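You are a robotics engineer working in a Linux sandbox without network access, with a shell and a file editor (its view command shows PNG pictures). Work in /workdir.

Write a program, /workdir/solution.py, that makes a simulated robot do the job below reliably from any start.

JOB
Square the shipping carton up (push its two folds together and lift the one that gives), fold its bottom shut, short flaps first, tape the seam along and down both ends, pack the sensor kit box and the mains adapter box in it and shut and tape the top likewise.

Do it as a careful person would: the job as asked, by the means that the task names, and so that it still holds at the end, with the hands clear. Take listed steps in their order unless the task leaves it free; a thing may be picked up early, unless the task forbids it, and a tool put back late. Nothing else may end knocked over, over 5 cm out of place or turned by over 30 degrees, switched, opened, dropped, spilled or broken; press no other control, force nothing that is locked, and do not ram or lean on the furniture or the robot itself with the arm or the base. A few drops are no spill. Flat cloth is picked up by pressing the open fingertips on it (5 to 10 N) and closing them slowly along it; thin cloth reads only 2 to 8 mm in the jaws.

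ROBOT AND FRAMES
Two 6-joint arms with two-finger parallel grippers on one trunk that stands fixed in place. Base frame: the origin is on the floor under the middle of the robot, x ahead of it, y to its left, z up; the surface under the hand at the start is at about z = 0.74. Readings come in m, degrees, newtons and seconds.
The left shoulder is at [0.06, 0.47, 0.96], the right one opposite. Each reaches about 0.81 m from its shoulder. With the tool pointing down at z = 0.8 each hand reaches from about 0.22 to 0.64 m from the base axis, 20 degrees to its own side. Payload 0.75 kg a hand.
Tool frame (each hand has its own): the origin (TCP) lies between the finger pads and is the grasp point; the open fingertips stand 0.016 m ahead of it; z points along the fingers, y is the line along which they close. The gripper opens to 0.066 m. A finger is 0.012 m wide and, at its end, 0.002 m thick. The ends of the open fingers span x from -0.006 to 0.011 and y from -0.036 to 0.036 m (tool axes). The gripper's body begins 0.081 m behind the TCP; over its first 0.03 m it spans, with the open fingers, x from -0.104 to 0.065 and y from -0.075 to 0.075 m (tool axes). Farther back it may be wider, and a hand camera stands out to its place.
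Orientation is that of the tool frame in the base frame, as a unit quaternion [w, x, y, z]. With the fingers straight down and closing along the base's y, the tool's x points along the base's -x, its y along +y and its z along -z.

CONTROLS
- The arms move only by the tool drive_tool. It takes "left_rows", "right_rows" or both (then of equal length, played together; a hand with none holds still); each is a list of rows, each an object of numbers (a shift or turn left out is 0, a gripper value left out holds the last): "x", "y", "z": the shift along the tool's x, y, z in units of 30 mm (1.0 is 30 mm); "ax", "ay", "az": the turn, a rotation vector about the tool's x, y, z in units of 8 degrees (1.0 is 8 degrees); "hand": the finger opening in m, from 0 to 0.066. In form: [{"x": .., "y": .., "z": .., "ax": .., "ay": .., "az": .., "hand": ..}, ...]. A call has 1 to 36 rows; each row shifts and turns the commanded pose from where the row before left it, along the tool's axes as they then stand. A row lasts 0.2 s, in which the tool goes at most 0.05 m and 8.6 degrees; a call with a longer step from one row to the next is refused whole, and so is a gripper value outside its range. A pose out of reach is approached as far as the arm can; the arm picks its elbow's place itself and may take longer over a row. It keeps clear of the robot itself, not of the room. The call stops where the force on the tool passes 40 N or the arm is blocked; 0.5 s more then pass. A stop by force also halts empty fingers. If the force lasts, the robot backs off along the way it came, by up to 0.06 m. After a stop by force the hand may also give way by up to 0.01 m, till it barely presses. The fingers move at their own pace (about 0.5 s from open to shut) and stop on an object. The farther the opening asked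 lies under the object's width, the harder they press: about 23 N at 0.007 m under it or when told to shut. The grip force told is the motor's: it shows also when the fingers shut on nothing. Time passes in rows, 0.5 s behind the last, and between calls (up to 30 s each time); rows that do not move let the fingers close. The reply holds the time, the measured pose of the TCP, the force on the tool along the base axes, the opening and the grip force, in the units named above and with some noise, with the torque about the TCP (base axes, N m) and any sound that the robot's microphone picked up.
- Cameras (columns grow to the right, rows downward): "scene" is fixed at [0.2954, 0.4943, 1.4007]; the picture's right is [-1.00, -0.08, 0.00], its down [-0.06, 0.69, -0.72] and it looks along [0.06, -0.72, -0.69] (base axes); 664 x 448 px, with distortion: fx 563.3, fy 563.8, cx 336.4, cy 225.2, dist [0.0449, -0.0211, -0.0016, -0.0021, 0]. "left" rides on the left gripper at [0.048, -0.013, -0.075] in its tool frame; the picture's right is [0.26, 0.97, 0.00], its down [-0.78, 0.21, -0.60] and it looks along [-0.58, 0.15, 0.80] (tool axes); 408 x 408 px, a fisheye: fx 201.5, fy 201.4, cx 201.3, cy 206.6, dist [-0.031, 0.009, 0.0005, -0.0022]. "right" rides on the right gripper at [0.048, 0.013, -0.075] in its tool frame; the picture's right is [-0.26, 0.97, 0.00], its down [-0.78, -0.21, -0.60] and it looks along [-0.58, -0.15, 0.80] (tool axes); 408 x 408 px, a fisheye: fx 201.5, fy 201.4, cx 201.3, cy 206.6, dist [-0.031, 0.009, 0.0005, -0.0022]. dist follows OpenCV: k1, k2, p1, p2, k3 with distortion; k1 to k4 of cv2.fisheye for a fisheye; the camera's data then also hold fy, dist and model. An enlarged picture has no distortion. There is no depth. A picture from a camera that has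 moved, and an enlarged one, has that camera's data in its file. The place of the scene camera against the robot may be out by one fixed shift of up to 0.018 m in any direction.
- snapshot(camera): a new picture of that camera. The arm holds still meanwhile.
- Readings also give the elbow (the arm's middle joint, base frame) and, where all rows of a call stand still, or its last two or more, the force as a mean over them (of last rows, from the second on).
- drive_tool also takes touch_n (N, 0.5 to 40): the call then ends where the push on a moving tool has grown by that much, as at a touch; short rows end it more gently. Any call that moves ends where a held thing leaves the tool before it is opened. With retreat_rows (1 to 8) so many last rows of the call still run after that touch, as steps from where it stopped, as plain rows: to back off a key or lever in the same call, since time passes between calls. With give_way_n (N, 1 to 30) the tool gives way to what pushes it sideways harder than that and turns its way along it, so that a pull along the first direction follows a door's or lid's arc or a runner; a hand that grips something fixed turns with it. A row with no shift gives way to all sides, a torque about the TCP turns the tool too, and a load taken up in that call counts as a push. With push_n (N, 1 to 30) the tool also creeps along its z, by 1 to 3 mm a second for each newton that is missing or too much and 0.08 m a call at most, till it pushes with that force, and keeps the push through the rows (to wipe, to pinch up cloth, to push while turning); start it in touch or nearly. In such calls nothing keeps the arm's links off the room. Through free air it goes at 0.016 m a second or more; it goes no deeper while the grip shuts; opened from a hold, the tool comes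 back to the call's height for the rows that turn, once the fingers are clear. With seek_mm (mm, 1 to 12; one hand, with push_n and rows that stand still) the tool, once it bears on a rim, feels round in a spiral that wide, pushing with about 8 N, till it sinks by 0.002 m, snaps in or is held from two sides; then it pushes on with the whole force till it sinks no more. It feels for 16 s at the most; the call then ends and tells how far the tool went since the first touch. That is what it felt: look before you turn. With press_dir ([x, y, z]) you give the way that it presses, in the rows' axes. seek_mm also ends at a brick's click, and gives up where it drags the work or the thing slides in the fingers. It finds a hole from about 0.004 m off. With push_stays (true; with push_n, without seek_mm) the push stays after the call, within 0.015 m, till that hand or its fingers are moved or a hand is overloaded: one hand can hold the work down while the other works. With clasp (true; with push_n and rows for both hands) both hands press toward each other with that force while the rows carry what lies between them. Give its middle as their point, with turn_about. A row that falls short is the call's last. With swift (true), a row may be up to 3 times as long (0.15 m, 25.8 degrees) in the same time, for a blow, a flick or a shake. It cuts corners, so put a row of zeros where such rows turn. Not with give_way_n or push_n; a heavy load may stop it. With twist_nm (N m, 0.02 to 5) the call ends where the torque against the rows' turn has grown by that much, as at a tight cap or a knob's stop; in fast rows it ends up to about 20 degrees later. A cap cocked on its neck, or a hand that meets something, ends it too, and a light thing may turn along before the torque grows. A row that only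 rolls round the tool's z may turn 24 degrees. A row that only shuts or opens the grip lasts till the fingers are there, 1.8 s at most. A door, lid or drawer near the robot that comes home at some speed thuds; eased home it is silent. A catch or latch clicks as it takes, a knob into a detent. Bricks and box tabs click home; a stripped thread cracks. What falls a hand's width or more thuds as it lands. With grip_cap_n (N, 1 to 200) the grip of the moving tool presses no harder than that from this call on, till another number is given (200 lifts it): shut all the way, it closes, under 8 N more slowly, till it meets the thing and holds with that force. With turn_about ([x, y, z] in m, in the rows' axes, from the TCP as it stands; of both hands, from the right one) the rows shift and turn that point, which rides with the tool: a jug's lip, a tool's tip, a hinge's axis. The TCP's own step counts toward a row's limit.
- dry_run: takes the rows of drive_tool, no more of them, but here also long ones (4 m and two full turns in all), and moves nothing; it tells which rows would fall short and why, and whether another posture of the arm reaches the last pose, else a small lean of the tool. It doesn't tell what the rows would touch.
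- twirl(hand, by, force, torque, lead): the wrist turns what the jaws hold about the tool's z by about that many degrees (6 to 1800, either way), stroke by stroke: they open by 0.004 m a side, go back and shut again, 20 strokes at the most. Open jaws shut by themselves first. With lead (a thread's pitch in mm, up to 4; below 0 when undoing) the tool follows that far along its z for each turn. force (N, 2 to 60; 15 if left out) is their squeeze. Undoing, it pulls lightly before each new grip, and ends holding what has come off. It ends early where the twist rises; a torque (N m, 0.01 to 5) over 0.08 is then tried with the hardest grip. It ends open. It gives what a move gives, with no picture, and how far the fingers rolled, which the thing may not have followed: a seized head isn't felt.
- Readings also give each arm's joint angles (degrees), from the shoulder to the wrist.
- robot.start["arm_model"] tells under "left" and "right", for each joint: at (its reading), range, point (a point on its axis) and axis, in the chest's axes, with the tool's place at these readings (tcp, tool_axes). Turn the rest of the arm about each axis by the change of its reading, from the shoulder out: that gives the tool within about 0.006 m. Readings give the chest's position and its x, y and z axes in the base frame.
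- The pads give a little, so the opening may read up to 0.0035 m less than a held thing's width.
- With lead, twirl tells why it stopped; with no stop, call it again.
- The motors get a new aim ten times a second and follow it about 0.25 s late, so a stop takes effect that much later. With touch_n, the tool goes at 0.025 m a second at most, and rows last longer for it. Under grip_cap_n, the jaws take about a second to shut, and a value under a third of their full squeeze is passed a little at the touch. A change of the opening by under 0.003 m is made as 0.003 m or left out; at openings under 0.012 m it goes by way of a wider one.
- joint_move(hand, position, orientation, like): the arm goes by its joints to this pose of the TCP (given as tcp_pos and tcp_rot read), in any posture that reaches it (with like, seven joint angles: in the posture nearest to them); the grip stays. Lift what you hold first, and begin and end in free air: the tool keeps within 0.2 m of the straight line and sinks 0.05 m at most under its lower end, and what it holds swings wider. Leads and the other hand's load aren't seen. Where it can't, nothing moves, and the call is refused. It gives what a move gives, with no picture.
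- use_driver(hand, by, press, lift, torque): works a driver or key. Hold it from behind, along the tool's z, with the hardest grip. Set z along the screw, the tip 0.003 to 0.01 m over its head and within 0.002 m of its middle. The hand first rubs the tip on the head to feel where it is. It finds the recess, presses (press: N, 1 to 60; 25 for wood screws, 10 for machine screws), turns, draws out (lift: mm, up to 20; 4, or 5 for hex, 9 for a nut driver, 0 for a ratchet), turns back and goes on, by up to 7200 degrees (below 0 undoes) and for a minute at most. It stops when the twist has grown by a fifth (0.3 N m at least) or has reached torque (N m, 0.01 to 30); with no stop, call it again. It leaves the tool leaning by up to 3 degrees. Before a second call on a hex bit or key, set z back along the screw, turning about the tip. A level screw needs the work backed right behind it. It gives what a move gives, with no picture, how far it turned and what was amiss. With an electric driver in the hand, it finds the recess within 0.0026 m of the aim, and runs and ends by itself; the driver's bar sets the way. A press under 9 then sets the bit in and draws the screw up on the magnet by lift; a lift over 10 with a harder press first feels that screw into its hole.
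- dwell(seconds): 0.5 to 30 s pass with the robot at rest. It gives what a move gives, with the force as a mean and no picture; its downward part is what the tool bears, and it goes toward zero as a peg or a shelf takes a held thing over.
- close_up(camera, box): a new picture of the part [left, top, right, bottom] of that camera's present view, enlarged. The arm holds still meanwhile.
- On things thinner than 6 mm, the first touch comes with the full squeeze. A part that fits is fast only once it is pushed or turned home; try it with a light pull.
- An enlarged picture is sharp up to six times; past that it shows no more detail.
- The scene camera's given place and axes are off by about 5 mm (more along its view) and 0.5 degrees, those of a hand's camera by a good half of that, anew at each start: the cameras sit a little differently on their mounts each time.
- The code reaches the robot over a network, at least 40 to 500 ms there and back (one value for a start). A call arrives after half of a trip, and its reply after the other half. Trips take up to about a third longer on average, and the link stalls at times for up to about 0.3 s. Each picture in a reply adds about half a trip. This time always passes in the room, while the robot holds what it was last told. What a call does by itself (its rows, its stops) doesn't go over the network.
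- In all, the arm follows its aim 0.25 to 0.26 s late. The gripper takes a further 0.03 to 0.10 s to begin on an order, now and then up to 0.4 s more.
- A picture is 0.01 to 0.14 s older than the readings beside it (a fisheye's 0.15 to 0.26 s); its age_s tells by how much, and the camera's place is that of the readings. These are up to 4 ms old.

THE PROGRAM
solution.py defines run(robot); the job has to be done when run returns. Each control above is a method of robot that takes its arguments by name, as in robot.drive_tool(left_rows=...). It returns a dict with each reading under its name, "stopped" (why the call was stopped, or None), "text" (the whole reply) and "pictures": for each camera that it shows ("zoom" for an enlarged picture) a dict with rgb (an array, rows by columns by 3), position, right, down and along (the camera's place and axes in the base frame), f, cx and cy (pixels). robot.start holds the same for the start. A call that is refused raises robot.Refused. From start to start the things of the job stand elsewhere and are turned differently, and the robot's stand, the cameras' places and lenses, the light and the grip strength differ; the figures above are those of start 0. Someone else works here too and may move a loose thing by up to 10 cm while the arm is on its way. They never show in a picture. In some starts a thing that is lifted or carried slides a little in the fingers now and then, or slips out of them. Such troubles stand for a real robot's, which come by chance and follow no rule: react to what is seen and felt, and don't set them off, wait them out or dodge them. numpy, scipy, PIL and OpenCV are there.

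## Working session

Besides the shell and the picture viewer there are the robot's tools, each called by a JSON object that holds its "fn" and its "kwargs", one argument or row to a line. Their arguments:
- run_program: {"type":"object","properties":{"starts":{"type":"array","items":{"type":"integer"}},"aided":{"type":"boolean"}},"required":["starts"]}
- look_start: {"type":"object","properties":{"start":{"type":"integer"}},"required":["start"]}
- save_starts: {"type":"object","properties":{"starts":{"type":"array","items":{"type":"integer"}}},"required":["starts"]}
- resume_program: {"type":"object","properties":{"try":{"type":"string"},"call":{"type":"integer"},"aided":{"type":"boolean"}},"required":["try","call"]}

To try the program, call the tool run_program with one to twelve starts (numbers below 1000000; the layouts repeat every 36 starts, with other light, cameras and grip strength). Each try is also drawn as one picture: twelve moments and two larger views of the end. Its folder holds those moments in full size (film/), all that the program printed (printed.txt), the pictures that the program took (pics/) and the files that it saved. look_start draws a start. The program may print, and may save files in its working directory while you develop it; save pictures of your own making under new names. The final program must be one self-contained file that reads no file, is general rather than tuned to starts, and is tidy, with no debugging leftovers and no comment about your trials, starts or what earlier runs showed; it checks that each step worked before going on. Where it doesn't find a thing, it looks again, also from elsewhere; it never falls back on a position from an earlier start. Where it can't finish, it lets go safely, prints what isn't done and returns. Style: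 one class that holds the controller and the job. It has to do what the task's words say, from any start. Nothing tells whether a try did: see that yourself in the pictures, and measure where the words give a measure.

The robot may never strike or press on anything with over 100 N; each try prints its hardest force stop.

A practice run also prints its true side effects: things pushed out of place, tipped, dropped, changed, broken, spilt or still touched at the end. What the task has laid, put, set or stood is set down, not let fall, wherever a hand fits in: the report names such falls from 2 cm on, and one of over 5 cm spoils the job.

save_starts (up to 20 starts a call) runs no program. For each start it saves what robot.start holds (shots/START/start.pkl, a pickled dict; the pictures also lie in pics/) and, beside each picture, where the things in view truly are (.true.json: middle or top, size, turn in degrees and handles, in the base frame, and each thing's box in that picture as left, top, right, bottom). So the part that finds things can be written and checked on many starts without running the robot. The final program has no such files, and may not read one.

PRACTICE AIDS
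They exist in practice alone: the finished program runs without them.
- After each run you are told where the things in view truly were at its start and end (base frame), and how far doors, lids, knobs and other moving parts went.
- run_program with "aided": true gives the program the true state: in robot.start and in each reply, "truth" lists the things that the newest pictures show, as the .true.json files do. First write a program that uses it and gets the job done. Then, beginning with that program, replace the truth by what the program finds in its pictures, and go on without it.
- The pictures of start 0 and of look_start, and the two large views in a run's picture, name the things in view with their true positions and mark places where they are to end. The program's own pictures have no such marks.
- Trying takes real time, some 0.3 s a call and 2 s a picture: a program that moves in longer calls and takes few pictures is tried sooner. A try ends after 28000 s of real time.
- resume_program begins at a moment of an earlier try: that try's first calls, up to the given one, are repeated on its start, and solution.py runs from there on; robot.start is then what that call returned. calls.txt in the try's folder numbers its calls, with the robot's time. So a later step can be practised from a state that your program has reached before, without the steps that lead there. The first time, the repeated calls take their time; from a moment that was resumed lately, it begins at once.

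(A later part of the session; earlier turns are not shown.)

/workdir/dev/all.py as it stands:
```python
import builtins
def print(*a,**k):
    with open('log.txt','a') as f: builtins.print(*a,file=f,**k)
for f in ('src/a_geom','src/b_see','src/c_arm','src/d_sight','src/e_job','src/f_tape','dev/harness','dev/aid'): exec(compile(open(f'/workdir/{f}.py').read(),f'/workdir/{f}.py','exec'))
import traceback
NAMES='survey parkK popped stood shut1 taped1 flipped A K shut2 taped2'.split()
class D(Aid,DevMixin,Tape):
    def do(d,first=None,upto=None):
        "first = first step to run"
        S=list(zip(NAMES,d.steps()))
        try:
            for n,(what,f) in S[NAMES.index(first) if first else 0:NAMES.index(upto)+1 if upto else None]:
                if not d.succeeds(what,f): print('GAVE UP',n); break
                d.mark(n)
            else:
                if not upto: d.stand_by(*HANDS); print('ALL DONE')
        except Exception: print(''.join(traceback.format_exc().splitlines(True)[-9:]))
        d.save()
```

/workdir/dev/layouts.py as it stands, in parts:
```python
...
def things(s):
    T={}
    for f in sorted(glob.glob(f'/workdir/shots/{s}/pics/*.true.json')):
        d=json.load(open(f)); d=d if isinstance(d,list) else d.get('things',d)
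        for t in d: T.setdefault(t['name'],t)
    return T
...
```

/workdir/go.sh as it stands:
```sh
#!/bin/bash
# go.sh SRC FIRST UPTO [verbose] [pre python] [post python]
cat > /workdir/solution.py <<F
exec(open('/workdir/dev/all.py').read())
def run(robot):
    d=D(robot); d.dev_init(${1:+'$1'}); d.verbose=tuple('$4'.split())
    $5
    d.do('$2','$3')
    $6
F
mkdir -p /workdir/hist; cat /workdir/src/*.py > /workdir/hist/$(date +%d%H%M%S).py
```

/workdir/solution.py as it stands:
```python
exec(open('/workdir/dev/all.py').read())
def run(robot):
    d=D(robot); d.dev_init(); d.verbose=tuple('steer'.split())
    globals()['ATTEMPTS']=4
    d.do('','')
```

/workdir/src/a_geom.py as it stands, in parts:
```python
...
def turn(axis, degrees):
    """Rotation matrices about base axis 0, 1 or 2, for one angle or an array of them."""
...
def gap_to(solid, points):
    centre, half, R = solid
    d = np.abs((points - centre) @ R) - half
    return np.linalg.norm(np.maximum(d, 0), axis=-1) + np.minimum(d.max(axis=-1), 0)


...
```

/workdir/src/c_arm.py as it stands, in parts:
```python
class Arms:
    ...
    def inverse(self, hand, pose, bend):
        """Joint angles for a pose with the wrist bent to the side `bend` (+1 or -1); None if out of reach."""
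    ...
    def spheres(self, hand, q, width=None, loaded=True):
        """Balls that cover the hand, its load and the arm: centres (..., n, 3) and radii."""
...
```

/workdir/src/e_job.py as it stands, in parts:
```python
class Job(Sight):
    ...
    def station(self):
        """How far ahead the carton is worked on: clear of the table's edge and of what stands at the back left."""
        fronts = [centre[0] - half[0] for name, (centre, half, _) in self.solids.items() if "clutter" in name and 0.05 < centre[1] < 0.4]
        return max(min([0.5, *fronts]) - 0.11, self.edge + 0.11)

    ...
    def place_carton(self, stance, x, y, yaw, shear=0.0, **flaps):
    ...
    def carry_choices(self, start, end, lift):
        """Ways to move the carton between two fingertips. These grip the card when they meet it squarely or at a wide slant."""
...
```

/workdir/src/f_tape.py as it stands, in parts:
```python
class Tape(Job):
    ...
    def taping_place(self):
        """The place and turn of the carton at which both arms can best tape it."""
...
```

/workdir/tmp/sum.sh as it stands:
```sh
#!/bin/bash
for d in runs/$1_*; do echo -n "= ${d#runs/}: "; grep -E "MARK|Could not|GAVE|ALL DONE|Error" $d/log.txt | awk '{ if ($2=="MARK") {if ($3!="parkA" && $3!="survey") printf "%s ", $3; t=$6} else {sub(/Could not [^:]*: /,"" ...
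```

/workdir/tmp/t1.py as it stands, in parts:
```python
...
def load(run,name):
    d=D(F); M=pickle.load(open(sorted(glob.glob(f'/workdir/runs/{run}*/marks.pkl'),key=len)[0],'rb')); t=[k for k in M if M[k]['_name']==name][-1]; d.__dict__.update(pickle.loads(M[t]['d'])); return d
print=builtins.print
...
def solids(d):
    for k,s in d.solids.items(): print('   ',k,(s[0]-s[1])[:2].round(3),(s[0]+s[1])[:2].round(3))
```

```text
truly, at the start (base frame, m): shipping carton middle [0.375, -0.065, 0.742], turned -90.0 degrees; sensor kit box middle [0.6, 0.076, 0.76], turned 90.0 degrees; shipping carton inside top [0.331, -0.065, 0.818], turned -90.0 degrees; mains adapter box middle [0.329, 0.132, 0.76], turned 146.0 degrees; shipping carton back wall middle [0.375, -0.215, 0.751], turned to 178.0 degrees (shut 90.0, open 0.0); shipping carton back top flap middle [0.464, -0.215, 0.751], turned to 0.0 degrees (shut 90.0, open 0.0); shipping carton right wall middle [0.375, -0.245, 0.744], turned to 2.0 degrees (shut 90.0, open 0.0); shipping carton back bottom flap middle [0.287, -0.215, 0.751], turned to 0.0 degrees (shut 90.0, open 0.0); shipping carton right top flap middle [0.46, -0.245, 0.744], turned to -0.0 degrees (shut 90.0, open 0.0); shipping carton left wall middle [0.375, -0.035, 0.748], turned to 2.0 degrees (shut 90.0, open 0.0); shipping carton right bottom flap middle [0.291, -0.245, 0.744], turned to -0.0 degrees (shut 90.0, open 0.0); shipping carton front top flap middle [0.464, -0.065, 0.742], turned to 0.0 degrees (shut 90.0, open 0.0); shipping carton left top flap middle [0.46, -0.035, 0.748], turned to 0.0 degrees (shut 90.0, open 0.0); shipping carton front bottom flap middle [0.287, -0.065, 0.742], turned to 0.0 degrees (shut 90.0, open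 0.0); shipping carton left bottom flap middle [0.291, -0.035, 0.748], turned to 0.0 degrees (shut 90.0, open 0.0); blue patch lead middle [0.313, 0.272, 0.743]
truly, at the end (base frame, m): shipping carton middle [0.481, -0.098, 0.792], turned -53.0 degrees; shipping carton back top flap middle [0.392, -0.172, 0.843], turned to 90.0 degrees (shut 90.0, open 0.0); shipping carton right top flap middle [0.461, -0.202, 0.839], turned to 90.0 degrees (shut 90.0, open 0.0); shipping carton back wall middle [0.362, -0.195, 0.792], turned to 92.4 degrees (shut 90.0, open 0.0); blue patch lead middle [0.313, 0.272, 0.743]; blue patch plug middle [0.422, 0.296, 0.746], turned -90.0 degrees; red tape gun middle [0.447, -0.46, 0.769], turned 8.0 degrees; shipping carton right wall middle [0.485, -0.232, 0.792], turned to 87.6 degrees (shut 90.0, open 0.0); blue patch plug middle [0.422, 0.248, 0.746], turned -90.0 degrees; shipping carton front top flap middle [0.45, -0.121, 0.843], turned to 90.3 degrees (shut 90.0, open 0.0); shipping carton left top flap middle [0.38, -0.09, 0.829], turned to 104.8 degrees (shut 90.0, open 0.0); shipping carton left wall middle [0.357, -0.061, 0.792], turned to 87.6 degrees (shut 90.0, open 0.0); fuse pack middle [0.269, -0.672, 0.757], turned 178.0 degrees
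truly, parts that move: shipping carton back wall turns from 90 (shut) to 0 (open) degrees: 178 at the start, 51 to 178 on the way, 92.4 at the end; shipping carton back top flap turns from 90 (shut) to 0 (open) degrees: 0 at the start, -64.8 to 90.8 on the way, 90 at the end; shipping carton right wall turns from 90 (shut) to 0 (open) degrees: 2 at the start, 2 to 129 on the way, 87.6 at the end; shipping carton back bottom flap turns from 90 (shut) to 0 (open) degrees: 0 at the start, -1.5 to 90.5 on the way, 90 at the end; shipping carton right top flap turns from 90 (shut) to 0 (open) degrees: -0 at the start, -3.1 to 109 on the way, 90 at the end; shipping carton left wall turns from 90 (shut) to 0 (open) degrees: 2 at the start, 2 to 129 on the way, 87.6 at the end; shipping carton right bottom flap turns from 90 (shut) to 0 (open) degrees: -0 at the start, -0 to 172 on the way, 89.7 at the end; shipping carton front top flap turns from 90 (shut) to 0 (open) degrees: 0 at the start, -70.9 to 90.4 on the way, 90.3 at the end

start 43: the program ran to its end; ended at 1094 s after 636 calls; force stops 0; side effects: none; picture: runs/121_start43/film.png
truly, at the start (base frame, m): sensor kit box middle [0.593, 0.103, 0.76], turned -71.0 degrees; shipping carton inside top [0.399, -0.103, 0.818], turned -101.0 degrees; mains adapter box middle [0.626, -0.127, 0.76], turned -15.0 degrees; shipping carton left bottom flap middle [0.366, -0.065, 0.748], turned to 0.0 degrees (shut 90.0, open 0.0); blue patch lead middle [0.363, 0.222, 0.743]; shipping carton back wall middle [0.414, -0.259, 0.751], turned to 178.0 degrees (shut 90.0, open 0.0); shipping carton front bottom flap middle [0.356, -0.094, 0.742], turned to 0.0 degrees (shut 90.0, open 0.0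); shipping carton right wall middle [0.408, -0.288, 0.744], turned to 2.0 degrees (shut 90.0, open 0.0); blue patch plug middle [0.472, 0.198, 0.746], turned -90.0 degrees; shipping carton back bottom flap middle [0.327, -0.241, 0.751], turned to 0.0 degrees (shut 90.0, open 0.0); shipping carton left wall middle [0.449, -0.082, 0.748], turned to 2.0 degrees (shut 90.0, open 0.0); shipping carton right bottom flap middle [0.325, -0.272, 0.744], turned to -0.0 degrees (shut 90.0, open 0.0); shipping carton back top flap middle [0.501, -0.276, 0.751], turned to 0.0 degrees (shut 90.0, open 0.0); shipping carton right top flap middle [0.491, -0.305, 0.744], turned to -0.0 degrees (shut 90.0, open 0.0); blue patch plug middle [0.472, 0.246, 0.746], turned -90.0 degrees; shipping carton left top flap middle [0.532, -0.099, 0.748], turned to 0.0 degrees (shut 90.0, open 0.0)
truly, at the end (base frame, m): shipping carton middle [0.456, -0.102, 0.792], turned -54.0 degrees; shipping carton back top flap middle [0.367, -0.176, 0.843], turned to 90.1 degrees (shut 90.0, open 0.0); shipping carton right top flap middle [0.436, -0.207, 0.839], turned to 90.0 degrees (shut 90.0, open 0.0); shipping carton back wall middle [0.336, -0.199, 0.792], turned to 92.5 degrees (shut 90.0, open 0.0); black patch lead middle [0.363, 0.326, 0.743]; green patch lead middle [0.363, 0.43, 0.743]; shipping carton right wall middle [0.459, -0.237, 0.792], turned to 87.5 degrees (shut 90.0, open 0.0); shipping carton front top flap middle [0.425, -0.125, 0.843], turned to 90.3 degrees (shut 90.0, open 0.0); blue patch lead middle [0.363, 0.222, 0.743]; black patch plug middle [0.472, 0.35, 0.746], turned -90.0 degrees; shipping carton left top flap middle [0.356, -0.093, 0.829], turned to 104.7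 degrees (shut 90.0, open 0.0); green patch plug middle [0.472, 0.406, 0.746], turned -90.0 degrees; black patch plug middle [0.472, 0.302, 0.746], turned -90.0 degrees; green patch plug middle [0.472, 0.454, 0.746], turned -90.0 degrees; blue patch plug middle [0.472, 0.246, 0.746], turned -90.0 degrees; blue patch plug middle [0.472, 0.198, 0.746], turned -90.0 degrees
truly, parts that move: shipping carton left bottom flap turns from 90 (shut) to 0 (open) degrees: 0 at the start, 0 to 172 on the way, 89.7 at the end; shipping carton back wall turns from 90 (shut) to 0 (open) degrees: 178 at the start, 54.3 to 178 on the way, 92.5 at the end; shipping carton front bottom flap turns from 90 (shut) to 0 (open) degrees: 0 at the start, -1.5 to 90.5 on the way, 90 at the end; shipping carton right wall turns from 90 (shut) to 0 (open) degrees: 2 at the start, 2 to 125.7 on the way, 87.5 at the end; shipping carton back bottom flap turns from 90 (shut) to 0 (open) degrees: 0 at the start, -1.5 to 90.5 on the way, 90 at the end; shipping carton left wall turns from 90 (shut) to 0 (open) degrees: 2 at the start, 2 to 125.7 on the way, 87.5 at the end; shipping carton right bottom flap turns from 90 (shut) to 0 (open) degrees: -0 at the start, -0 to 172 on the way, 89.7 at the end; shipping carton back top flap turns from 90 (shut) to 0 (open) degrees: 0 at the start, -61.7 to 90.8 on the way, 90.1 at the end

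start 44: the program ran to its end; ended at 1328 s after 729 calls; force stops 0; side effects: none; picture: runs/121_start44/film.png
truly, at the start (base frame, m): shipping carton middle [0.301, -0.06, 0.742], turned -86.0 degrees; sensor kit box middle [0.557, 0.033, 0.76], turned 124.0 degrees; shipping carton inside top [0.256, -0.063, 0.818], turned -86.0 degrees; mains adapter box middle [0.351, 0.135, 0.76], turned 126.0 degrees; blue patch plug middle [0.422, 0.248, 0.746], turned -90.0 degrees; shipping carton back wall middle [0.31, -0.21, 0.751], turned to 178.0 degrees (shut 90.0, open 0.0); shipping carton left wall middle [0.299, -0.03, 0.748], turned to 2.0 degrees (shut 90.0, open 0.0); shipping carton back top flap middle [0.399, -0.204, 0.751], turned to 0.0 degrees (shut 90.0, open 0.0); shipping carton front top flap middle [0.389, -0.055, 0.742], turned to 0.0 degrees (shut 90.0, open 0.0); blue patch lead middle [0.313, 0.272, 0.743]; blue patch plug middle [0.422, 0.296, 0.746], turned -90.0 degrees; shipping carton left top flap middle [0.384, -0.025, 0.748], turned to 0.0 degrees (shut 90.0, open 0.0); shipping carton back bottom flap middle [0.222, -0.216, 0.751], turned to 0.0 degrees (shut 90.0, open 0.0); shipping carton front bottom flap middle [0.212, -0.066, 0.742], turned to 0.0 degrees (shut 90.0, open 0.0); shipping carton left bottom flap middle [0.214, -0.036, 0.748], turned to 0.0 degrees (shut 90.0, open 0.0); black patch plug middle [0.422, 0.352, 0.746], turned -90.0 degrees
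truly, at the end (base frame, m): shipping carton middle [0.537, -0.106, 0.793], turned -108.0 degrees; sensor kit box middle [0.46, -0.086, 0.764], turned 162.0 degrees; shipping carton inside top [0.464, -0.083, 0.748], turned -108.0 degrees; mains adapter box middle [0.439, -0.14, 0.767], turned 163.0 degrees; shipping carton back top flap middle [0.388, -0.065, 0.881], turned to 0.5 degrees (shut 90.0, open 0.0); shipping carton right top flap middle [0.44, -0.151, 0.844], turned to 83.3 degrees (shut 90.0, open 0.0); shipping carton left top flap middle [0.485, -0.02, 0.831], turned to 102.8 degrees (shut 90.0, open 0.0); shipping carton right wall middle [0.43, -0.187, 0.793], turned to 87.4 degrees (shut 90.0, open 0.0); shipping carton front top flap middle [0.512, -0.098, 0.872], turned to 41.4 degrees (shut 90.0, open 0.0); shipping carton left wall middle [0.495, 0.016, 0.793], turned to 87.4 degrees (shut 90.0, open 0.0); shipping carton back wall middle [0.388, -0.065, 0.792], turned to 92.6 degrees (shut 90.0, open 0.0); blue patch plug middle [0.422, 0.248, 0.746], turned -90.0 degrees; red tape gun middle [0.457, -0.448, 0.769], turned 8.0 degrees; blue patch lead middle [0.313, 0.272, 0.743]; blue patch plug middle [0.422, 0.296, 0.746], turned -90.0 degrees; shipping carton right bottom flap middle [0.44, -0.151, 0.746], turned to 89.7 degrees (shut 90.0, open 0.0)
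truly, parts that move: shipping carton back wall turns from 90 (shut) to 0 (open) degrees: 178 at the start, 55.1 to 178 on the way, 92.6 at the end; shipping carton left wall turns from 90 (shut) to 0 (open) degrees: 2 at the start, 2 to 124.9 on the way, 87.4 at the end; shipping carton back top flap turns from 90 (shut) to 0 (open) degrees: 0 at the start, -60.7 to 90.8 on the way, 0.5 at the end; shipping carton front top flap turns from 90 (shut) to 0 (open) degrees: 0 at the start, -66.6 to 90.3 on the way, 41.4 at the end; shipping carton left top flap turns from 90 (shut) to 0 (open) degrees: 0 at the start, 0 to 172 on the way, 102.8 at the end; shipping carton back bottom flap turns from 90 (shut) to 0 (open) degrees: 0 at the start, -1.5 to 90.6 on the way, 89.8 at the end; shipping carton front bottom flap turns from 90 (shut) to 0 (open) degrees: 0 at the start, -1.5 to 90.4 on the way, 89.9 at the end; shipping carton left bottom flap turns from 90 (shut) to 0 (open) degrees: 0 at the start, 0 to 172 on the way, 89.7 at the end

start 45: the program ran to its end; ended at 1222 s after 639 calls; force stops 0; side effects: none; picture: runs/121_start45/film.png
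truly, at the start (base frame, m): sensor kit box middle [0.631, 0.087, 0.76], turned 86.0 degrees; shipping carton inside top [0.406, -0.058, 0.818], turned -90.0 degrees; mains adapter box middle [0.5, 0.184, 0.76], turned 149.0 degrees; shipping carton back bottom flap middle [0.36, -0.208, 0.751], turned to 0.0 degrees (shut 90.0, open 0.0); blue patch plug middle [0.472, 0.298, 0.746], turned -90.0 degrees; shipping carton right bottom flap middle [0.364, -0.238, 0.744], turned to -0.0 degrees (shut 90.0, open 0.0); shipping carton front bottom flap middle [0.361, -0.058, 0.742], turned to 0.0 degrees (shut 90.0, open 0.0); blue patch lead middle [0.363, 0.322, 0.743]; shipping carton left bottom flap middle [0.366, -0.028, 0.748], turned to 0.0 degrees (shut 90.0, open 0.0); shipping carton back wall middle [0.449, -0.209, 0.751], turned to 178.0 degrees (shut 90.0, open 0.0); blue patch plug middle [0.472, 0.346, 0.746], turned -90.0 degrees; shipping carton right wall middle [0.449, -0.239, 0.744], turned to 2.0 degrees (shut 90.0, open 0.0); shipping carton left wall middle [0.45, -0.029, 0.748], turned to 2.0 degrees (shut 90.0, open 0.0); black patch plug middle [0.472, 0.402, 0.746], turned -90.0 degrees; shipping carton left top flap middle [0.535, -0.029, 0.748], turned to 0.0 degrees (shut 90.0, open 0.0); shipping carton back top flap middle [0.538, -0.209, 0.751], turned to 0.0 degrees (shut 90.0, open 0.0)
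truly, at the end (base frame, m): shipping carton middle [0.457, -0.104, 0.792], turned -55.0 degrees; shipping carton back top flap middle [0.367, -0.176, 0.843], turned to 90.0 degrees (shut 90.0, open 0.0); shipping carton right top flap middle [0.435, -0.208, 0.839], turned to 90.0 degrees (shut 90.0, open 0.0); shipping carton back wall middle [0.336, -0.198, 0.792], turned to 92.6 degrees (shut 90.0, open 0.0); blue patch lead middle [0.363, 0.322, 0.743]; black patch lead middle [0.363, 0.426, 0.743]; shipping carton right wall middle [0.458, -0.238, 0.792], turned to 87.4 degrees (shut 90.0, open 0.0); shipping carton front top flap middle [0.426, -0.126, 0.843], turned to 90.3 degrees (shut 90.0, open 0.0); blue patch plug middle [0.472, 0.346, 0.746], turned -90.0 degrees; black patch plug middle [0.472, 0.402, 0.746], turned -90.0 degrees; blue patch plug middle [0.472, 0.298, 0.746], turned -90.0 degrees; shipping carton left top flap middle [0.358, -0.093, 0.831], turned to 102.5 degrees (shut 90.0, open 0.0); black patch plug middle [0.472, 0.45, 0.746], turned -90.0 degrees; green patch lead middle [0.363, 0.53, 0.743]; green patch plug middle [0.472, 0.506, 0.746], turned -90.0 degrees; red tape gun middle [0.536, -0.408, 0.769], turned -12.0 degrees
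truly, parts that move: shipping carton back bottom flap turns from 90 (shut) to 0 (open) degrees: 0 at the start, -1.5 to 90.5 on the way, 90 at the end; shipping carton right bottom flap turns from 90 (shut) to 0 (open) degrees: -0 at the start, -0 to 172 on the way, 89.7 at the end; shipping carton front bottom flap turns from 90 (shut) to 0 (open) degrees: 0 at the start, -1.5 to 90.5 on the way, 90 at the end; shipping carton left bottom flap turns from 90 (shut) to 0 (open) degrees: 0 at the start, 0 to 172 on the way, 90 at the end; shipping carton back wall turns from 90 (shut) to 0 (open) degrees: 178 at the start, 54.4 to 178 on the way, 92.6 at the end; shipping carton right wall turns from 90 (shut) to 0 (open) degrees: 2 at the start, 2 to 125.6 on the way, 87.4 at the end; shipping carton left wall turns from 90 (shut) to 0 (open) degrees: 2 at the start, 2 to 125.6 on the way, 87.4 at the end; shipping carton left top flap turns from 90 (shut) to 0 (open) degrees: 0 at the start, 0 to 168.6 on the way, 102.5 at the end

start 46: the program ran to its end; ended at 1510 s after 891 calls; force stops 0; side effects: none; picture: runs/121_start46/film.png
truly, at the start (base frame, m): shipping carton middle [0.462, -0.032, 0.742], turned -83.0 degrees; sensor kit box middle [0.616, 0.174, 0.76], turned 36.0 degrees; shipping carton inside top [0.418, -0.037, 0.818], turned -83.0 degrees; mains adapter box middle [0.454, 0.146, 0.76], turned 169.0 degrees; shipping carton left bottom flap middle [0.375, -0.012, 0.748], turned to 0.0 degrees (shut 90.0, open 0.0); shipping carton front bottom flap middle [0.374, -0.042, 0.742], turned to 0.0 degrees (shut 90.0, open 0.0); shipping carton back bottom flap middle [0.392, -0.191, 0.751], turned to 0.0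 degrees (shut 90.0, open 0.0); shipping carton left wall middle [0.459, -0.002, 0.748], turned to 2.0 degrees (shut 90.0, open 0.0); shipping carton back wall middle [0.48, -0.181, 0.751], turned to 178.0 degrees (shut 90.0, open 0.0); burnt power module middle [0.391, 0.94, 0.749], turned -84.0 degrees; green patch lead middle [0.363, 0.53, 0.743]; shipping carton left top flap middle [0.543, 0.008, 0.748], turned to 0.0 degrees (shut 90.0, open 0.0); shipping carton front top flap middle [0.551, -0.022, 0.742], turned to 0.0 degrees (shut 90.0, open 0.0); shipping carton back top flap middle [0.568, -0.171, 0.751], turned to 0.0 degrees (shut 90.0, open 0.0); long thumb nut middle [0.39, 1.056, 0.797], turned -90.0 degrees; green patch plug middle [0.472, 0.506, 0.746], turned -90.0 degrees
truly, at the end (base frame, m): shipping carton middle [0.456, -0.111, 0.792], turned -54.0 degrees; shipping carton back top flap middle [0.366, -0.184, 0.843], turned to 90.1 degrees (shut 90.0, open 0.0); shipping carton right top flap middle [0.435, -0.215, 0.839], turned to 90.0 degrees (shut 90.0, open 0.0); shipping carton back wall middle [0.335, -0.207, 0.792], turned to 92.3 degrees (shut 90.0, open 0.0); blue patch lead middle [0.363, 0.322, 0.743]; black patch lead middle [0.363, 0.426, 0.743]; shipping carton front top flap middle [0.425, -0.134, 0.843], turned to 90.3 degrees (shut 90.0, open 0.0); shipping carton left top flap middle [0.355, -0.102, 0.83], turned to 104.5 degrees (shut 90.0, open 0.0); blue patch plug middle [0.472, 0.346, 0.746], turned -90.0 degrees; black patch plug middle [0.472, 0.402, 0.746], turned -90.0 degrees; blue patch plug middle [0.472, 0.298, 0.746], turned -90.0 degrees; red tape gun middle [0.511, -0.356, 0.769], turned 3.0 degrees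; shipping carton left wall middle [0.333, -0.073, 0.792], turned to 87.7 degrees (shut 90.0, open 0.0); fuse pack middle [0.319, -0.622, 0.757], turned 178.0 degrees
truly, parts that move: shipping carton left bottom flap turns from 90 (shut) to 0 (open) degrees: 0 at the start, 0 to 172 on the way, 89.7 at the end; shipping carton front bottom flap turns from 90 (shut) to 0 (open) degrees: 0 at the start, -1.5 to 90.4 on the way, 90 at the end; shipping carton back bottom flap turns from 90 (shut) to 0 (open) degrees: 0 at the start, -1.5 to 90.4 on the way, 90 at the end; shipping carton left wall turns from 90 (shut) to 0 (open) degrees: 2 at the start, 2 to 125.9 on the way, 87.7 at the end; shipping carton back wall turns from 90 (shut) to 0 (open) degrees: 178 at the start, 54.1 to 178 on the way, 92.3 at the end; shipping carton left top flap turns from 90 (shut) to 0 (open) degrees: 0 at the start, 0 to 172 on the way, 104.5 at the end; shipping carton front top flap turns from 90 (shut) to 0 (open) degrees: 0 at the start, -68.1 to 90.3 on the way, 90.3 at the end; shipping carton back top flap turns from 90 (shut) to 0 (open) degrees: 0 at the start, -53.8 to 90.8 on the way, 90.1 at the end

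start 47: the program ran to its end; ended at 1066 s after 572 calls; force stops 0; side effects: none; picture: runs/121_start47/film.png
truly, at the start (base frame, m): shipping carton middle [0.403, -0.12, 0.742], turned -67.0 degrees; sensor kit box middle [0.574, 0.022, 0.76], turned 119.0 degrees; shipping carton inside top [0.362, -0.138, 0.818], turned -67.0 degrees; mains adapter box middle [0.346, 0.149, 0.76], turned -57.0 degrees; shipping carton left bottom flap middle [0.314, -0.126, 0.748], turned to 0.0 degrees (shut 90.0, open 0.0); shipping carton front bottom flap middle [0.322, -0.155, 0.742], turned to 0.0 degrees (shut 90.0, open 0.0); shipping carton left wall middle [0.392, -0.093, 0.748], turned to 2.0 degrees (shut 90.0, open 0.0); blue patch plug middle [0.422, 0.248, 0.746], turned -90.0 degrees; blue patch lead middle [0.313, 0.272, 0.743]; shipping carton back bottom flap middle [0.38, -0.293, 0.751], turned to 0.0 degrees (shut 90.0, open 0.0); blue patch plug middle [0.422, 0.296, 0.746], turned -90.0 degrees; shipping carton back wall middle [0.462, -0.258, 0.751], turned to 178.0 degrees (shut 90.0, open 0.0); shipping carton left top flap middle [0.47, -0.059, 0.748], turned to 0.0 degrees (shut 90.0, open 0.0); shipping carton right bottom flap middle [0.395, -0.319, 0.744], turned to -0.0 degrees (shut 90.0, open 0.0); shipping carton front top flap middle [0.485, -0.086, 0.742], turned to 0.0 degrees (shut 90.0, open 0.0); shipping carton right wall middle [0.474, -0.286, 0.744], turned to 2.0 degrees (shut 90.0, open 0.0)
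truly, at the end (base frame, m): shipping carton middle [0.465, -0.098, 0.792], turned -54.0 degrees; shipping carton back top flap middle [0.375, -0.17, 0.843], turned to 90.1 degrees (shut 90.0, open 0.0); shipping carton right top flap middle [0.443, -0.202, 0.839], turned to 90.0 degrees (shut 90.0, open 0.0); black patch lead middle [0.313, 0.376, 0.743]; shipping carton back wall middle [0.344, -0.193, 0.792], turned to 92.5 degrees (shut 90.0, open 0.0); blue patch lead middle [0.313, 0.272, 0.743]; shipping carton right wall middle [0.467, -0.232, 0.792], turned to 87.5 degrees (shut 90.0, open 0.0); green patch lead middle [0.313, 0.48, 0.743]; shipping carton front top flap middle [0.434, -0.12, 0.843], turned to 90.3 degrees (shut 90.0, open 0.0); blue patch plug middle [0.422, 0.248, 0.746], turned -90.0 degrees; shipping carton left top flap middle [0.365, -0.088, 0.829], turned to 104.8 degrees (shut 90.0, open 0.0); red tape gun middle [0.455, -0.467, 0.769], turned -18.0 degrees; shipping carton left wall middle [0.342, -0.059, 0.792], turned to 87.5 degrees (shut 90.0, open 0.0); fuse pack middle [0.269, -0.672, 0.757], turned 178.0 degrees
truly, parts that move: shipping carton left bottom flap turns from 90 (shut) to 0 (open) degrees: 0 at the start, 0 to 172 on the way, 89.7 at the end; shipping carton front bottom flap turns from 90 (shut) to 0 (open) degrees: 0 at the start, -1.5 to 90.4 on the way, 90 at the end; shipping carton left wall turns from 90 (shut) to 0 (open) degrees: 2 at the start, 2 to 128.1 on the way, 87.5 at the end; shipping carton back bottom flap turns from 90 (shut) to 0 (open) degrees: 0 at the start, -1.5 to 90.3 on the way, 90 at the end; shipping carton back wall turns from 90 (shut) to 0 (open) degrees: 178 at the start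, 51.9 to 178 on the way, 92.5 at the end; shipping carton left top flap turns from 90 (shut) to 0 (open) degrees: 0 at the start, 0 to 172 on the way, 104.8 at the end; shipping carton right bottom flap turns from 90 (shut) to 0 (open) degrees: -0 at the start, -0 to 172 on the way, 89.7 at the end; shipping carton front top flap turns from 90 (shut) to 0 (open) degrees: 0 at the start, -67.7 to 90.3 on the way, 90.3 at the end
```

```bash
cd /workdir; tmp/sum.sh 121 2>&1 | sed 's/parkK lined popped stood short shut1 carried mid laid taped1 flipped/..flipped/; s/near shut2 carried mid laid taped2/..taped2/' | cut -c1-600
```

```text
= 121_start36: [stopped in row 5 (left hand): the held thing left the tool; the comman] parkK lined [the flat carton doesn't open.] lined [stopped in row 1 (right hand): the force on the tool passed its limit ] lined [the flat carton doesn't open.] lined [the flat carton doesn't open.] [GAVE UP popped] t=379.7
= 121_start37: ..flipped A K ..taped2 [ALL DONE] t=1159.0
= 121_start38: ..flipped A K near shut2 carried [no hand can reach.] [the tape gun has slipped out.] carried mid [the roller is stuck.] carried [can't make out the tape gun in the hand.] [GAVE UP taped2] t=1295.2
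= 121_start39: ..flipped A K ..taped2 [ALL DONE] t=1075.8
= 121_start40: ..flipped A K ..taped2 [ALL DONE] t=1063.7
= 121_start41: parkK lined popped stood short shut1 carried mid laid [the tape doesn't lie right.] carried mid laid taped1 flipped A K near shut2 carried mid laid [the tape doesn't lie right.] carried mid laid taped2 [ALL DONE] t=1587.5
= 121_start42: parkK lined popped [the carton doesn't stand.] stood short shut1 carried mid laid taped1 flipped A K ..taped2 [ALL DONE] t=1225.2
= 121_start43: ..flipped A K ..taped2 [ALL DONE] t=1083.0
= 121_start44: [stopped in row 1 (left hand): the held thing left the tool; the comman] ..flipped A K near shut2 carried [no hand can reach.] carried mid [the roller is stuck.] [can't find the carton.] [no room to tape the carton.] [GAVE UP taped2] t=1193.4
= 121_start45: ..flipped A K ..taped2 [ALL DONE] t=1207.9
= 121_start46: ..flipped A K near shut2 carried mid laid [the tape doesn't lie right.] carried mid laid [the tape broke on the way.] carried mid laid [the tape doesn't lie right.] carried mid laid taped2 [ALL DONE] t=1494.5
= 121_start47: ..flipped A K ..taped2 [ALL DONE] t=1048.5
```

```bash
cd /workdir; for s in 38 44; do echo == $s; awk '/MARK K /{f=1} f' runs/121_start$s/log.txt | grep -v "recheck\|tape g err\|handle \[" | cut -c1-170 | sed 's/^ *//' | head -75; done
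```

```text
== 38
== MARK K call 426 t=761.1 real=1975
[463] upr true 386 -4 87 -2 105 89 50 -31 | guess 5 2 2 | fit -4 8 2 2 -2 2 -5 2 [0.57]
let up near 69 13
== MARK near call 463 t=827.4 real=2078
[485] upr true 446 -8 82 -2 105 89 53 26 | guess -64 13 7 | fit 2 -8 -1 -1 -3 -3 -2 26 [75.    0.48]
let up far 138 10
== MARK shut2 call 485 t=870.0 real=2143
station [  0.39   -0.155 127.   ] 3.3
station [  0.415  -0.155 127.   ] 8
[500] upr true 417 -148 125 -2 105 89 53 26 | guess -2 -8 2 | fit 1 2 -1 -0 -3 -2 -0 23 [0.62]
[514] upr true 388 -129 130 -2 104 88 42 26 | guess 27 -26 -3 | fit -3 3 -0 -1 -3 -1 4 24 [20.    0.62]
[528] upr true 412 -155 128 -2 104 88 42 26 | guess 3 0 -1 | fit -2 2 0 -1 -2 -1 1 23 [0.64 0.47]
== MARK carried call 528 t=968.0 real=2278
Could not tape its top: no hand can reach.
at call 539 997.2 ['tape', 'lay_strip', 'approach']
!![540] stopped in row 3 (right hand): the held thing left the tool; the commanded pose is now the measured one
Could not tape its top: the tape gun has slipped out.
at call 543 1005.5 ['recover', 'put_gun_back', 'return_gun', 'approach', 'swing', 'play']
[573] upr true 412 -155 128 -2 104 88 42 26 | guess -2 2 0 | fit -3 -1 1 -0 -3 -1 2 18 [0.64 0.64]
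station [  0.39   -0.155 127.   ] 8
[590] upr true 390 -152 125 -2 104 88 42 26 | guess -1 -3 2 | fit 2 2 1 -1 -3 -1 1 26 [0.61 0.61]
== MARK carried call 590 t=1096.4 real=2417
steer 0 0 0.83 
confirm [-4. -3. -0.] 0.64
steer -139 -0 12 > 0 | 0.83 
steer -119 0 14 > 0 | 0.82 
steer -119 -0 26 > 0 | 0.86 
steer -119 1 41 > -0 | 0.84 
steer -139 -3 9 > 2 | 0.82 
steer -119 1 9 > 2 | 0.86 
steer -119 1 21 > 1 | 0.79 
steer -119 -0 39 > 1 | 0.85 
steer -139 -3 9 > 2 | 0.85 
steer -115 -1 8 > 2 | 0.81 
steer -120 5 15 > -1 | 0.76 
steer -121 5 32 > -4 | 0.78 
steer -123 -2 47 > -2 | 0.78 
steer -117 -7 69 > 2 | 0.79 
steer -98 -1 67 > 2 | 0.81 
steer -86 2 66 > 1 | 0.79 
steer -50 5 65 > -2 | 0.76 
steer -12 2 64 > -3 | 0.82 
== MARK mid call 653 t=1184.7 real=2580
steer 16 -0 64 > -3 | 0.77 
steer 21 4 64 > -6 | 0.8 
steer 3 15 73 > -14 | 0.78 
Could not tape its top: the roller is stuck.
at call 661 1201.7 ['tape', 'lay_strip', 'follow_seam']
!![673] left hand out of reach, approached as far as the arm can: row 10 (row 10: the arm can't take that pose from this posture; short by 0.006 m and 4.0 degrees)
[678] upr true 432 -115 103 -3 104 89 53 43 | guess -40 -35 22 | fit 2 1 2 -1 -2 -3 -7 -0 [16.    0.65]
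station [  0.39   -0.155 127.   ] 8
[693] upr true 392 -152 123 -2 104 89 53 43 | guess -3 -4 4 | fit -1 6 1 0 -2 -0 -2 -2 [0.63 0.24]
[707] upr true 390 -158 125 -2 104 89 53 43 | guess 0 3 2 | fit -1 4 1 1 -3 -0 -2 -2 [0.65 0.63]
== MARK carried call 707 t=1295.2 real=2729
Could not tape its top: can't make out the tape gun in the hand.
at call 733 1340.0 ['tape', 'lay_strip']
[769] upr true 380 -118 139 -3 104 89 52 34 | guess 9 -35 -13 | fit -2 2 1 0 -3 -0 -1 -1 [8.   0.67]
GAVE UP taped2
== 44
== MARK K call 466 t=793.2 real=2241
[503] upr true 384 -12 85 -2 105 89 50 -31 | guess 2 10 3 | fit -3 11 1 1 -4 1 -4 3 [0.59]
let up near 61 12
== MARK near call 503 t=859.6 real=2350
[525] upr true 386 -13 85 -2 105 89 53 45 | guess -5 12 1 | fit -8 -2 -0 3 -9 5 1 1 [0.58]
let up far 52 8
== MARK shut2 call 525 t=899.2 real=2413
station [  0.39   -0.155 127.   ] 8
[540] upr true 364 -130 120 -2 104 88 42 43 | guess 26 -25 7 | fit -6 17 1 1 -3 1 5 -1 [4.  0.6]
[554] upr true 392 -116 118 -2 104 88 42 34 | guess -2 -39 9 | fit -10 4 1 -1 -1 -2 -1 7 [0.31 0.61]
[569] upr true 360 -120 121 -2 103 88 42 35 | guess 31 -35 6 | fit -2 3 1 -0 -0 -3 -1 1 [0.4  0.55]
== MARK carried call 569 t=988.4 real=2514
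Could not tape its top: no hand can reach.
at call 583 1011.7 ['tape', 'lay_strip', 'approach']
[598] upr true 360 -120 121 -2 103 88 42 35 | guess -2 3 1 | fit -2 3 1 -0 -2 -2 -0 -2 [0.67 0.67]
station [  0.39   -0.155 127.   ] 8
[613] upr true 404 -114 112 -2 103 88 42 34 | guess -14 -41 15 | fit -6 -0 1 -0 -1 -3 2 -0 [8.   0.56]
[628] upr true 336 -138 137 -2 103 88 42 35 | guess 53 -17 -10 | fit -3 8 1 3 -4 -6 1 -2 [14.    0.58]
!![629] left hand out of reach, approached as far as the arm can: row 13 (row 13: the arm would meet the robot's body; short by 0.014 m and 6.0 degrees)
[644] upr true 389 -161 125 -2 103 88 42 35 | guess 1 6 2 | fit -2 6 1 -1 -3 -3 -3 -3 [0.63 0.29]
== MARK carried call 644 t=1123.2 real=2668
steer 0 0 0.76 
confirm [ 6.  0. -1.] 0.71
steer -137 -0 9 > 0 | 0.77 
steer -121 3 3 > -1 | 0.79  rip
steer -124 2 15 > -3 | 0.8  rip
steer -125 -1 33 > -2 | 0.8  rip
steer -125 -4 49 > -0 | 0.81 
steer -118 -3 69 > 2 | 0.8 
steer -106 2 67 > 1 | 0.83 
steer -98 3 62 > -1 | 0.81 
steer -105 5 62 > -4 | 0.75 
steer -16 2 54 > -6 | 0.79 
!![688] heard: snap
== MARK mid call 689 t=1193.4 real=2814
steer -3 -3 57 > -4 | 0.76 
steer 0 -8 59 > 1 | 0.78 
steer -4 -5 64 > 4 | 0.78 
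Could not tape its top: the roller is stuck.
at call 697 1210.5 ['tape', 'lay_strip', 'follow_seam']
Could not tape its top: can't find the carton.
at call 717 1270.1 ['recover', 'see_carton']
[721] upr true 462 -85 72 -2 103 83 0 41 | guess -75 -70 55 | fit 22 -31 90 2 -3 2 90 49 [150.     0.43]
station [  0.39   -0.155 127.   ] 0
station [  0.415  -0.155 127.   ] 0
station [  0.365  -0.155 127.   ] 0
station [  0.39   -0.135 127.   ] 0
station [  0.415  -0.135 127.   ] 0
station [  0.365  -0.135 127.   ] 0
station [  0.39   -0.175 127.   ] 0
station [  0.415  -0.175 127.   ] 0
station [  0.365  -0.175 127.   ] 0
station [  0.39   -0.155 122.   ] 0
station [  0.415  -0.155 122.   ] 0
station [  0.365  -0.155 122.   ] 0
station [  0.39   -0.175 122.   ] 0
station [  0.415  -0.175 122.   ] 0
station [  0.365  -0.175 122.   ] 0
station [  0.39   -0.155 132.   ] 0
station [  0.365  -0.155 132.   ] 0
station [  0.39   -0.135 132.   ] 0
station [  0.365  -0.135 132.   ] 0
station [  0.39   -0.175 132.   ] 0
station [  0.365  -0.175 132.   ] 0
Could not tape its top: no room to tape the carton.
at call 721 1288.6 ['tape', 'taping_place']
[729] upr true 462 -85 252 -2 83 103 41 0 | guess 22 -31 -90 | fit 38 53 -87 2 17 -17 49 90 [150.     0.49]
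GAVE UP taped2
```

```bash
cd /workdir; sed -n 158,170p src/a_geom.py; grep -v "^       l" runs/121_start36/log.txt | cut -c1-190 | tail -32
```

```text
# The roller's way: its axle along the seam and up, the gun's lean ahead, and the push along the seam and up (N).
TAPE_START = [(-0.16, 0.012, -40, 0, 0), (-0.135, 0.012, -40, 0, 0)]
TAPE_UP = [(-0.1213, 0.012, -40, 5, 0), (-0.1213, 0.027, -40, 5, 1.5), (-0.1213, 0.043, -34, 5, 1.5)]
TAPE_ON = [(-0.1213, 0.055, -26, 2.5, 1.5), (-0.1213, 0.069, -20, 0.5, 1.5), (-0.105, 0.07, -15, 1, 0),
           (-0.095, 0.0648, -10, 1, -5), (-0.06, 0.0648, 0, 1, -6), (-0.02, 0.0648, 15, 1, -6)]
TAPE_OFF = [(0.01, 0.0648, 19, 1, -6), (0.04, 0.0648, 23, 1, -5.5), (0.07, 0.0648, 28, 1, -5), (0.095, 0.0648, 38, 0.5, -4.5)]
TAPE_EDGE = [(0.112, 0.063, 46, 0.5, -3)] + [(along, 0.054, 53, 0, -1) for along in (0.122, 0.13, 0.138, 0.146)]
TAPE_DOWN = [(0.1213, 0.05, 57, -5.5, -1), (0.1213, 0.04, 62, -6.5, 0), (0.1213, 0.028, 62, -6.5, 0)]
TAPE_CUT = [(0.1213, 0.022, 62, -6.5, 0), (0.1213, 0.023, 52, -4, 0), (0.1213, 0.024, 44, -4, 0), (0.1213, 0.024, 37, -3, 0)]
TAPE_CLEAR = [(0.155, 0.029, 38, 0, 0), (0.15, 0.09, 25, 0, 0), (-0.08, 0.11, 0, 0, 0)]
# Where else to look for the carton: changes of its x, y and yaw, the least first.
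NEARBY = sorted(product((0, 0.045, -0.045, 0.09, -0.09), (0, 0.045, -0.045, 0.09, -0.09), (0, 22, -22)),
                key=lambda move: np.hypot(*move[:2]) + 0.002 * abs(move[2]))
== MARK parkA call 85 t=164.8 real=449
== MARK parkK call 85 t=164.8 real=449
   goal [ 0.39  -0.06   0.747] -90
   recheck flat carton [  0.3331  -0.2052 -80.3381] 0.68
   flat c err [-2.  2.] -0.3 [ 0.3331 -0.2052] -80
   recheck flat carton [  0.3923  -0.0587 -90.8565] 0.66
   flat c err [-2.  3.] 0.1 [ 0.3923 -0.0587] -91
== MARK lined call 100 t=199.4 real=500
Could not square the carton up: the flat carton doesn't open.
   at call 119 238.3 ['square_up', 'lift_fold']
   goal [ 0.39  -0.06   0.747] -90
   recheck flat carton [  0.3777  -0.0412 -98.0997] 0.66
   flat c err [0. 1.] -0.1 [ 0.3777 -0.0412] -98
== MARK lined call 127 t=251.9 real=668
  !![144] stopped in row 1 (right hand): the force on the tool passed its limit at 40 N (the readings are from after the stop); the commanded pose is now the measured one
Could not square the carton up: stopped in row 1 (right hand): the force on the tool passed its limit at 40 N.
   at call 144 281.7 ['square_up', 'lift_fold', 'go', 'play']
   goal [ 0.39  -0.06   0.747] -90
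   recheck flat carton [  0.3577  -0.0456 -97.3962] 0.48
   flat c err [-1.  6.] -0.6 [ 0.3557 -0.0456] -97
   recheck flat carton [  0.3911  -0.0604 -91.103 ] 0.53
   flat c err [-1.  4.] -0.8 [ 0.3913 -0.0602] -91
== MARK lined call 166 t=326.1 real=887
Could not square the carton up: the flat carton doesn't open.
   at call 185 366.2 ['square_up', 'lift_fold']
   goal [ 0.39  -0.06   0.747] -90
   recheck flat carton [  0.3883  -0.0645 -90.5337] 0.45
   flat c err [-1.  4.] -0.7 [ 0.3878 -0.0784] -90
== MARK lined call 193 t=379.7 real=1056
Could not square the carton up: the flat carton doesn't open.
   at call 209 410.4 ['square_up', 'lift_fold']
GAVE UP popped
```

```bash
cd /workdir; ./go.sh "" "" ""; cat > tmp/t22.py <<'E'
exec(open('/workdir/tmp/t1.py').read())
def which(d,end):
    ch=d.carry_choices(d.place,vec(*end),0); out=[]
    for h,way,bend,sc in ch:
        if h is None: out.append('none'); continue
        M=d.carton[1].T@way[2][1]
        best=min(product((0,25,-25,50,-50),(90,-90)),key=lambda a:np.linalg.norm(turn(0,a[0])@aim(90+90*SIDE[h],51,a[1])-M))
        q=d.inverse(h,way[2],bend); pts,r=d.spheres(h,q,0)
        g={n:(round(1000*(gap_to(d.solids[n],pts)-r).min()),int(np.argmin(gap_to(d.solids[n],pts)-r))) for n in ('near','far')}
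        out.append(f'{h} {best} b{bend} {sc:.1f} {g}')
    return ' | '.join(out)
for s in (38,44,37,39,40,43,47):
    d=load(f'121_start{s}','shut2'); end=d.taping_place(); print(s,d.place.round(3),{k:round(v) for k,v in d.flaps.items()},end); print('   ',which(d,end))
    d.place_carton(d.stance,*(vec(*end)+(0.003,0.009,-3))); print('   again',which(d,end))
print()
for run in sorted(glob.glob('/workdir/runs/12[1]_start*')+glob.glob('/workdir/runs/118_start*')):
    d=load(run.split('/')[-1],'survey'); V=pickle.load(open(run+'/views.pkl','rb'))
    ys=[t['centre'][1] for v in V[:12] for n,t in v['truth'].items() if n=='blue patch lead']
    e=[round(c[1]-h[1],3) for n,(c,h,_) in d.solids.items() if 'clutter' in n and 0.05<c[1]<0.4 and c[0]-h[0]<d.edge+0.4]
    print(run[-7:],'plug',round(ys[0]-0.024,3) if ys else None,'edge',min(e) if e else None,'station',round(d.station(),3),'gun',d.things[GUN][0][:2].round(2))
E
python tmp/t22.py 2>&1 | grep -v "station \[" | cut -c1-230
```

```text
<string>:5: DeprecationWarning: Pickle, copy, and deepcopy support will be removed from itertools in Python 3.14.
38 [ 0.448 -0.016 81.161] {'left': 102, 'right': 86, 'near': 51, 'far': 50} (np.float64(0.41500000000000004), -0.155, 127)
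    left (-50, -90) b-1 8.8 {'near': (17, 3), 'far': (61, 2)} | right (0, -90) b-1 11.7 {'near': (22, 3), 'far': (22, 3)}
   again left (25, 90) b-1 10.2 {'near': (40, 7), 'far': (17, 7)} | right (0, -90) b1 11.6 {'near': (22, 3), 'far': (22, 3)}
44 [ 0.378 -0.016 85.135] {'left': 96, 'right': 94, 'near': 54, 'far': 50} (np.float64(0.39), -0.155, 127)
    left (25, 90) b-1 10.1 {'near': (36, 7), 'far': (17, 7)} | right (0, 90) b1 11.8 {'near': (20, 7), 'far': (22, 7)}
   again left (25, 90) b-1 10.2 {'near': (36, 7), 'far': (17, 7)} | right (0, 90) b1 11.8 {'near': (20, 7), 'far': (22, 7)}
37 [ 0.367 -0.017 82.574] {'left': 104, 'right': 88, 'near': 51, 'far': 50} (np.float64(0.39), -0.155, 127)
    left (25, 90) b-1 8.1 {'near': (39, 7), 'far': (17, 7)} | right (0, 90) b1 11.8 {'near': (22, 7), 'far': (22, 7)}
   again left (-25, -90) b-1 10.2 {'near': (17, 3), 'far': (40, 3)} | right (0, 90) b1 11.8 {'near': (22, 7), 'far': (22, 7)}
39 [ 0.387 -0.006 87.793] {'left': 105, 'right': 82, 'near': 52, 'far': 50} (np.float64(0.41500000000000004), -0.155, 127)
    left (25, 90) b-1 9.1 {'near': (39, 7), 'far': (17, 7)} | right (0, 90) b1 11.8 {'near': (21, 7), 'far': (22, 7)}
   again left (25, -90) b1 10.3 {'near': (39, 3), 'far': (17, 3)} | right (0, 90) b1 11.8 {'near': (21, 7), 'far': (22, 7)}
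40 [ 0.376  0.014 88.933] {'left': 105, 'right': 89, 'near': 53, 'far': 50} (np.float64(0.39), -0.155, 127)
    left (50, -90) b1 8.9 {'near': (58, 2), 'far': (17, 3)} | right (0, 90) b1 11.8 {'near': (20, 7), 'far': (22, 7)}
   again left (-25, -90) b-1 10.2 {'near': (16, 3), 'far': (40, 3)} | right (0, 90) b1 11.8 {'near': (20, 7), 'far': (22, 7)}
43 [ 0.385 -0.011 87.6  ] {'left': 103, 'right': 82, 'near': 51, 'far': 50} (np.float64(0.39), -0.155, 127)
    left (50, -90) b1 8.9 {'near': (60, 11), 'far': (17, 3)} | right (0, 90) b1 11.8 {'near': (22, 7), 'far': (22, 7)}
   again left (-25, -90) b-1 10.2 {'near': (17, 3), 'far': (40, 3)} | right (0, 90) b1 11.8 {'near': (22, 7), 'far': (22, 7)}
47 [ 0.37  -0.006 89.923] {'left': 104, 'right': 85, 'near': 53, 'far': 50} (np.float64(0.39), -0.155, 127)
    left (25, 90) b-1 8.8 {'near': (38, 7), 'far': (17, 7)} | right (0, 90) b1 11.8 {'near': (21, 7), 'far': (22, 7)}
   again left (-25, -90) b-1 10.2 {'near': (16, 3), 'far': (40, 3)} | right (0, 90) b1 11.8 {'near': (21, 7), 'far': (22, 7)}

start17 plug 0.148 edge 0.11 station 0.39 gun [ 0.36 -0.59]
start18 plug 0.148 edge 0.125 station 0.39 gun [ 0.36 -0.58]
start22 plug 0.248 edge 0.22 station 0.39 gun [ 0.36 -0.48]
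start23 plug 0.198 edge 0.175 station 0.36 gun [ 0.37 -0.51]
start24 plug 0.248 edge 0.205 station 0.39 gun [ 0.35 -0.37]
start25 plug 0.248 edge 0.22 station 0.39 gun [ 0.35 -0.48]
start26 plug 0.198 edge 0.16 station 0.35 gun [ 0.34 -0.49]
start27 plug 0.298 edge 0.25 station 0.415 gun [ 0.45 -0.41]
start28 plug 0.348 edge 0.3 station 0.39 gun [ 0.4  -0.38]
start29 plug 0.248 edge 0.205 station 0.39 gun [ 0.39 -0.48]
start30 plug 0.248 edge 0.205 station 0.39 gun [ 0.39 -0.56]
start31 plug 0.248 edge 0.2 station 0.355 gun [ 0.33 -0.44]
start36 plug 0.148 edge 0.115 station 0.39 gun [ 0.42 -0.53]
start37 plug 0.198 edge 0.165 station 0.39 gun [ 0.41 -0.5 ]
start38 plug 0.248 edge 0.21 station 0.39 gun [ 0.35 -0.5 ]
start39 plug 0.248 edge 0.215 station 0.39 gun [ 0.37 -0.54]
start40 plug 0.198 edge 0.17 station 0.39 gun [ 0.42 -0.54]
start41 plug 0.248 edge 0.215 station 0.39 gun [ 0.44 -0.46]
start42 plug 0.248 edge 0.22 station 0.39 gun [ 0.35 -0.48]
start43 plug 0.198 edge 0.16 station 0.39 gun [ 0.45 -0.51]
start44 plug 0.248 edge 0.23 station 0.39 gun [ 0.36 -0.47]
start45 plug 0.298 edge 0.275 station 0.39 gun [ 0.44 -0.41]
start46 plug 0.298 edge 0.26 station 0.39 gun [ 0.41 -0.39]
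start47 plug 0.248 edge 0.215 station 0.39 gun [ 0.35 -0.47]
```

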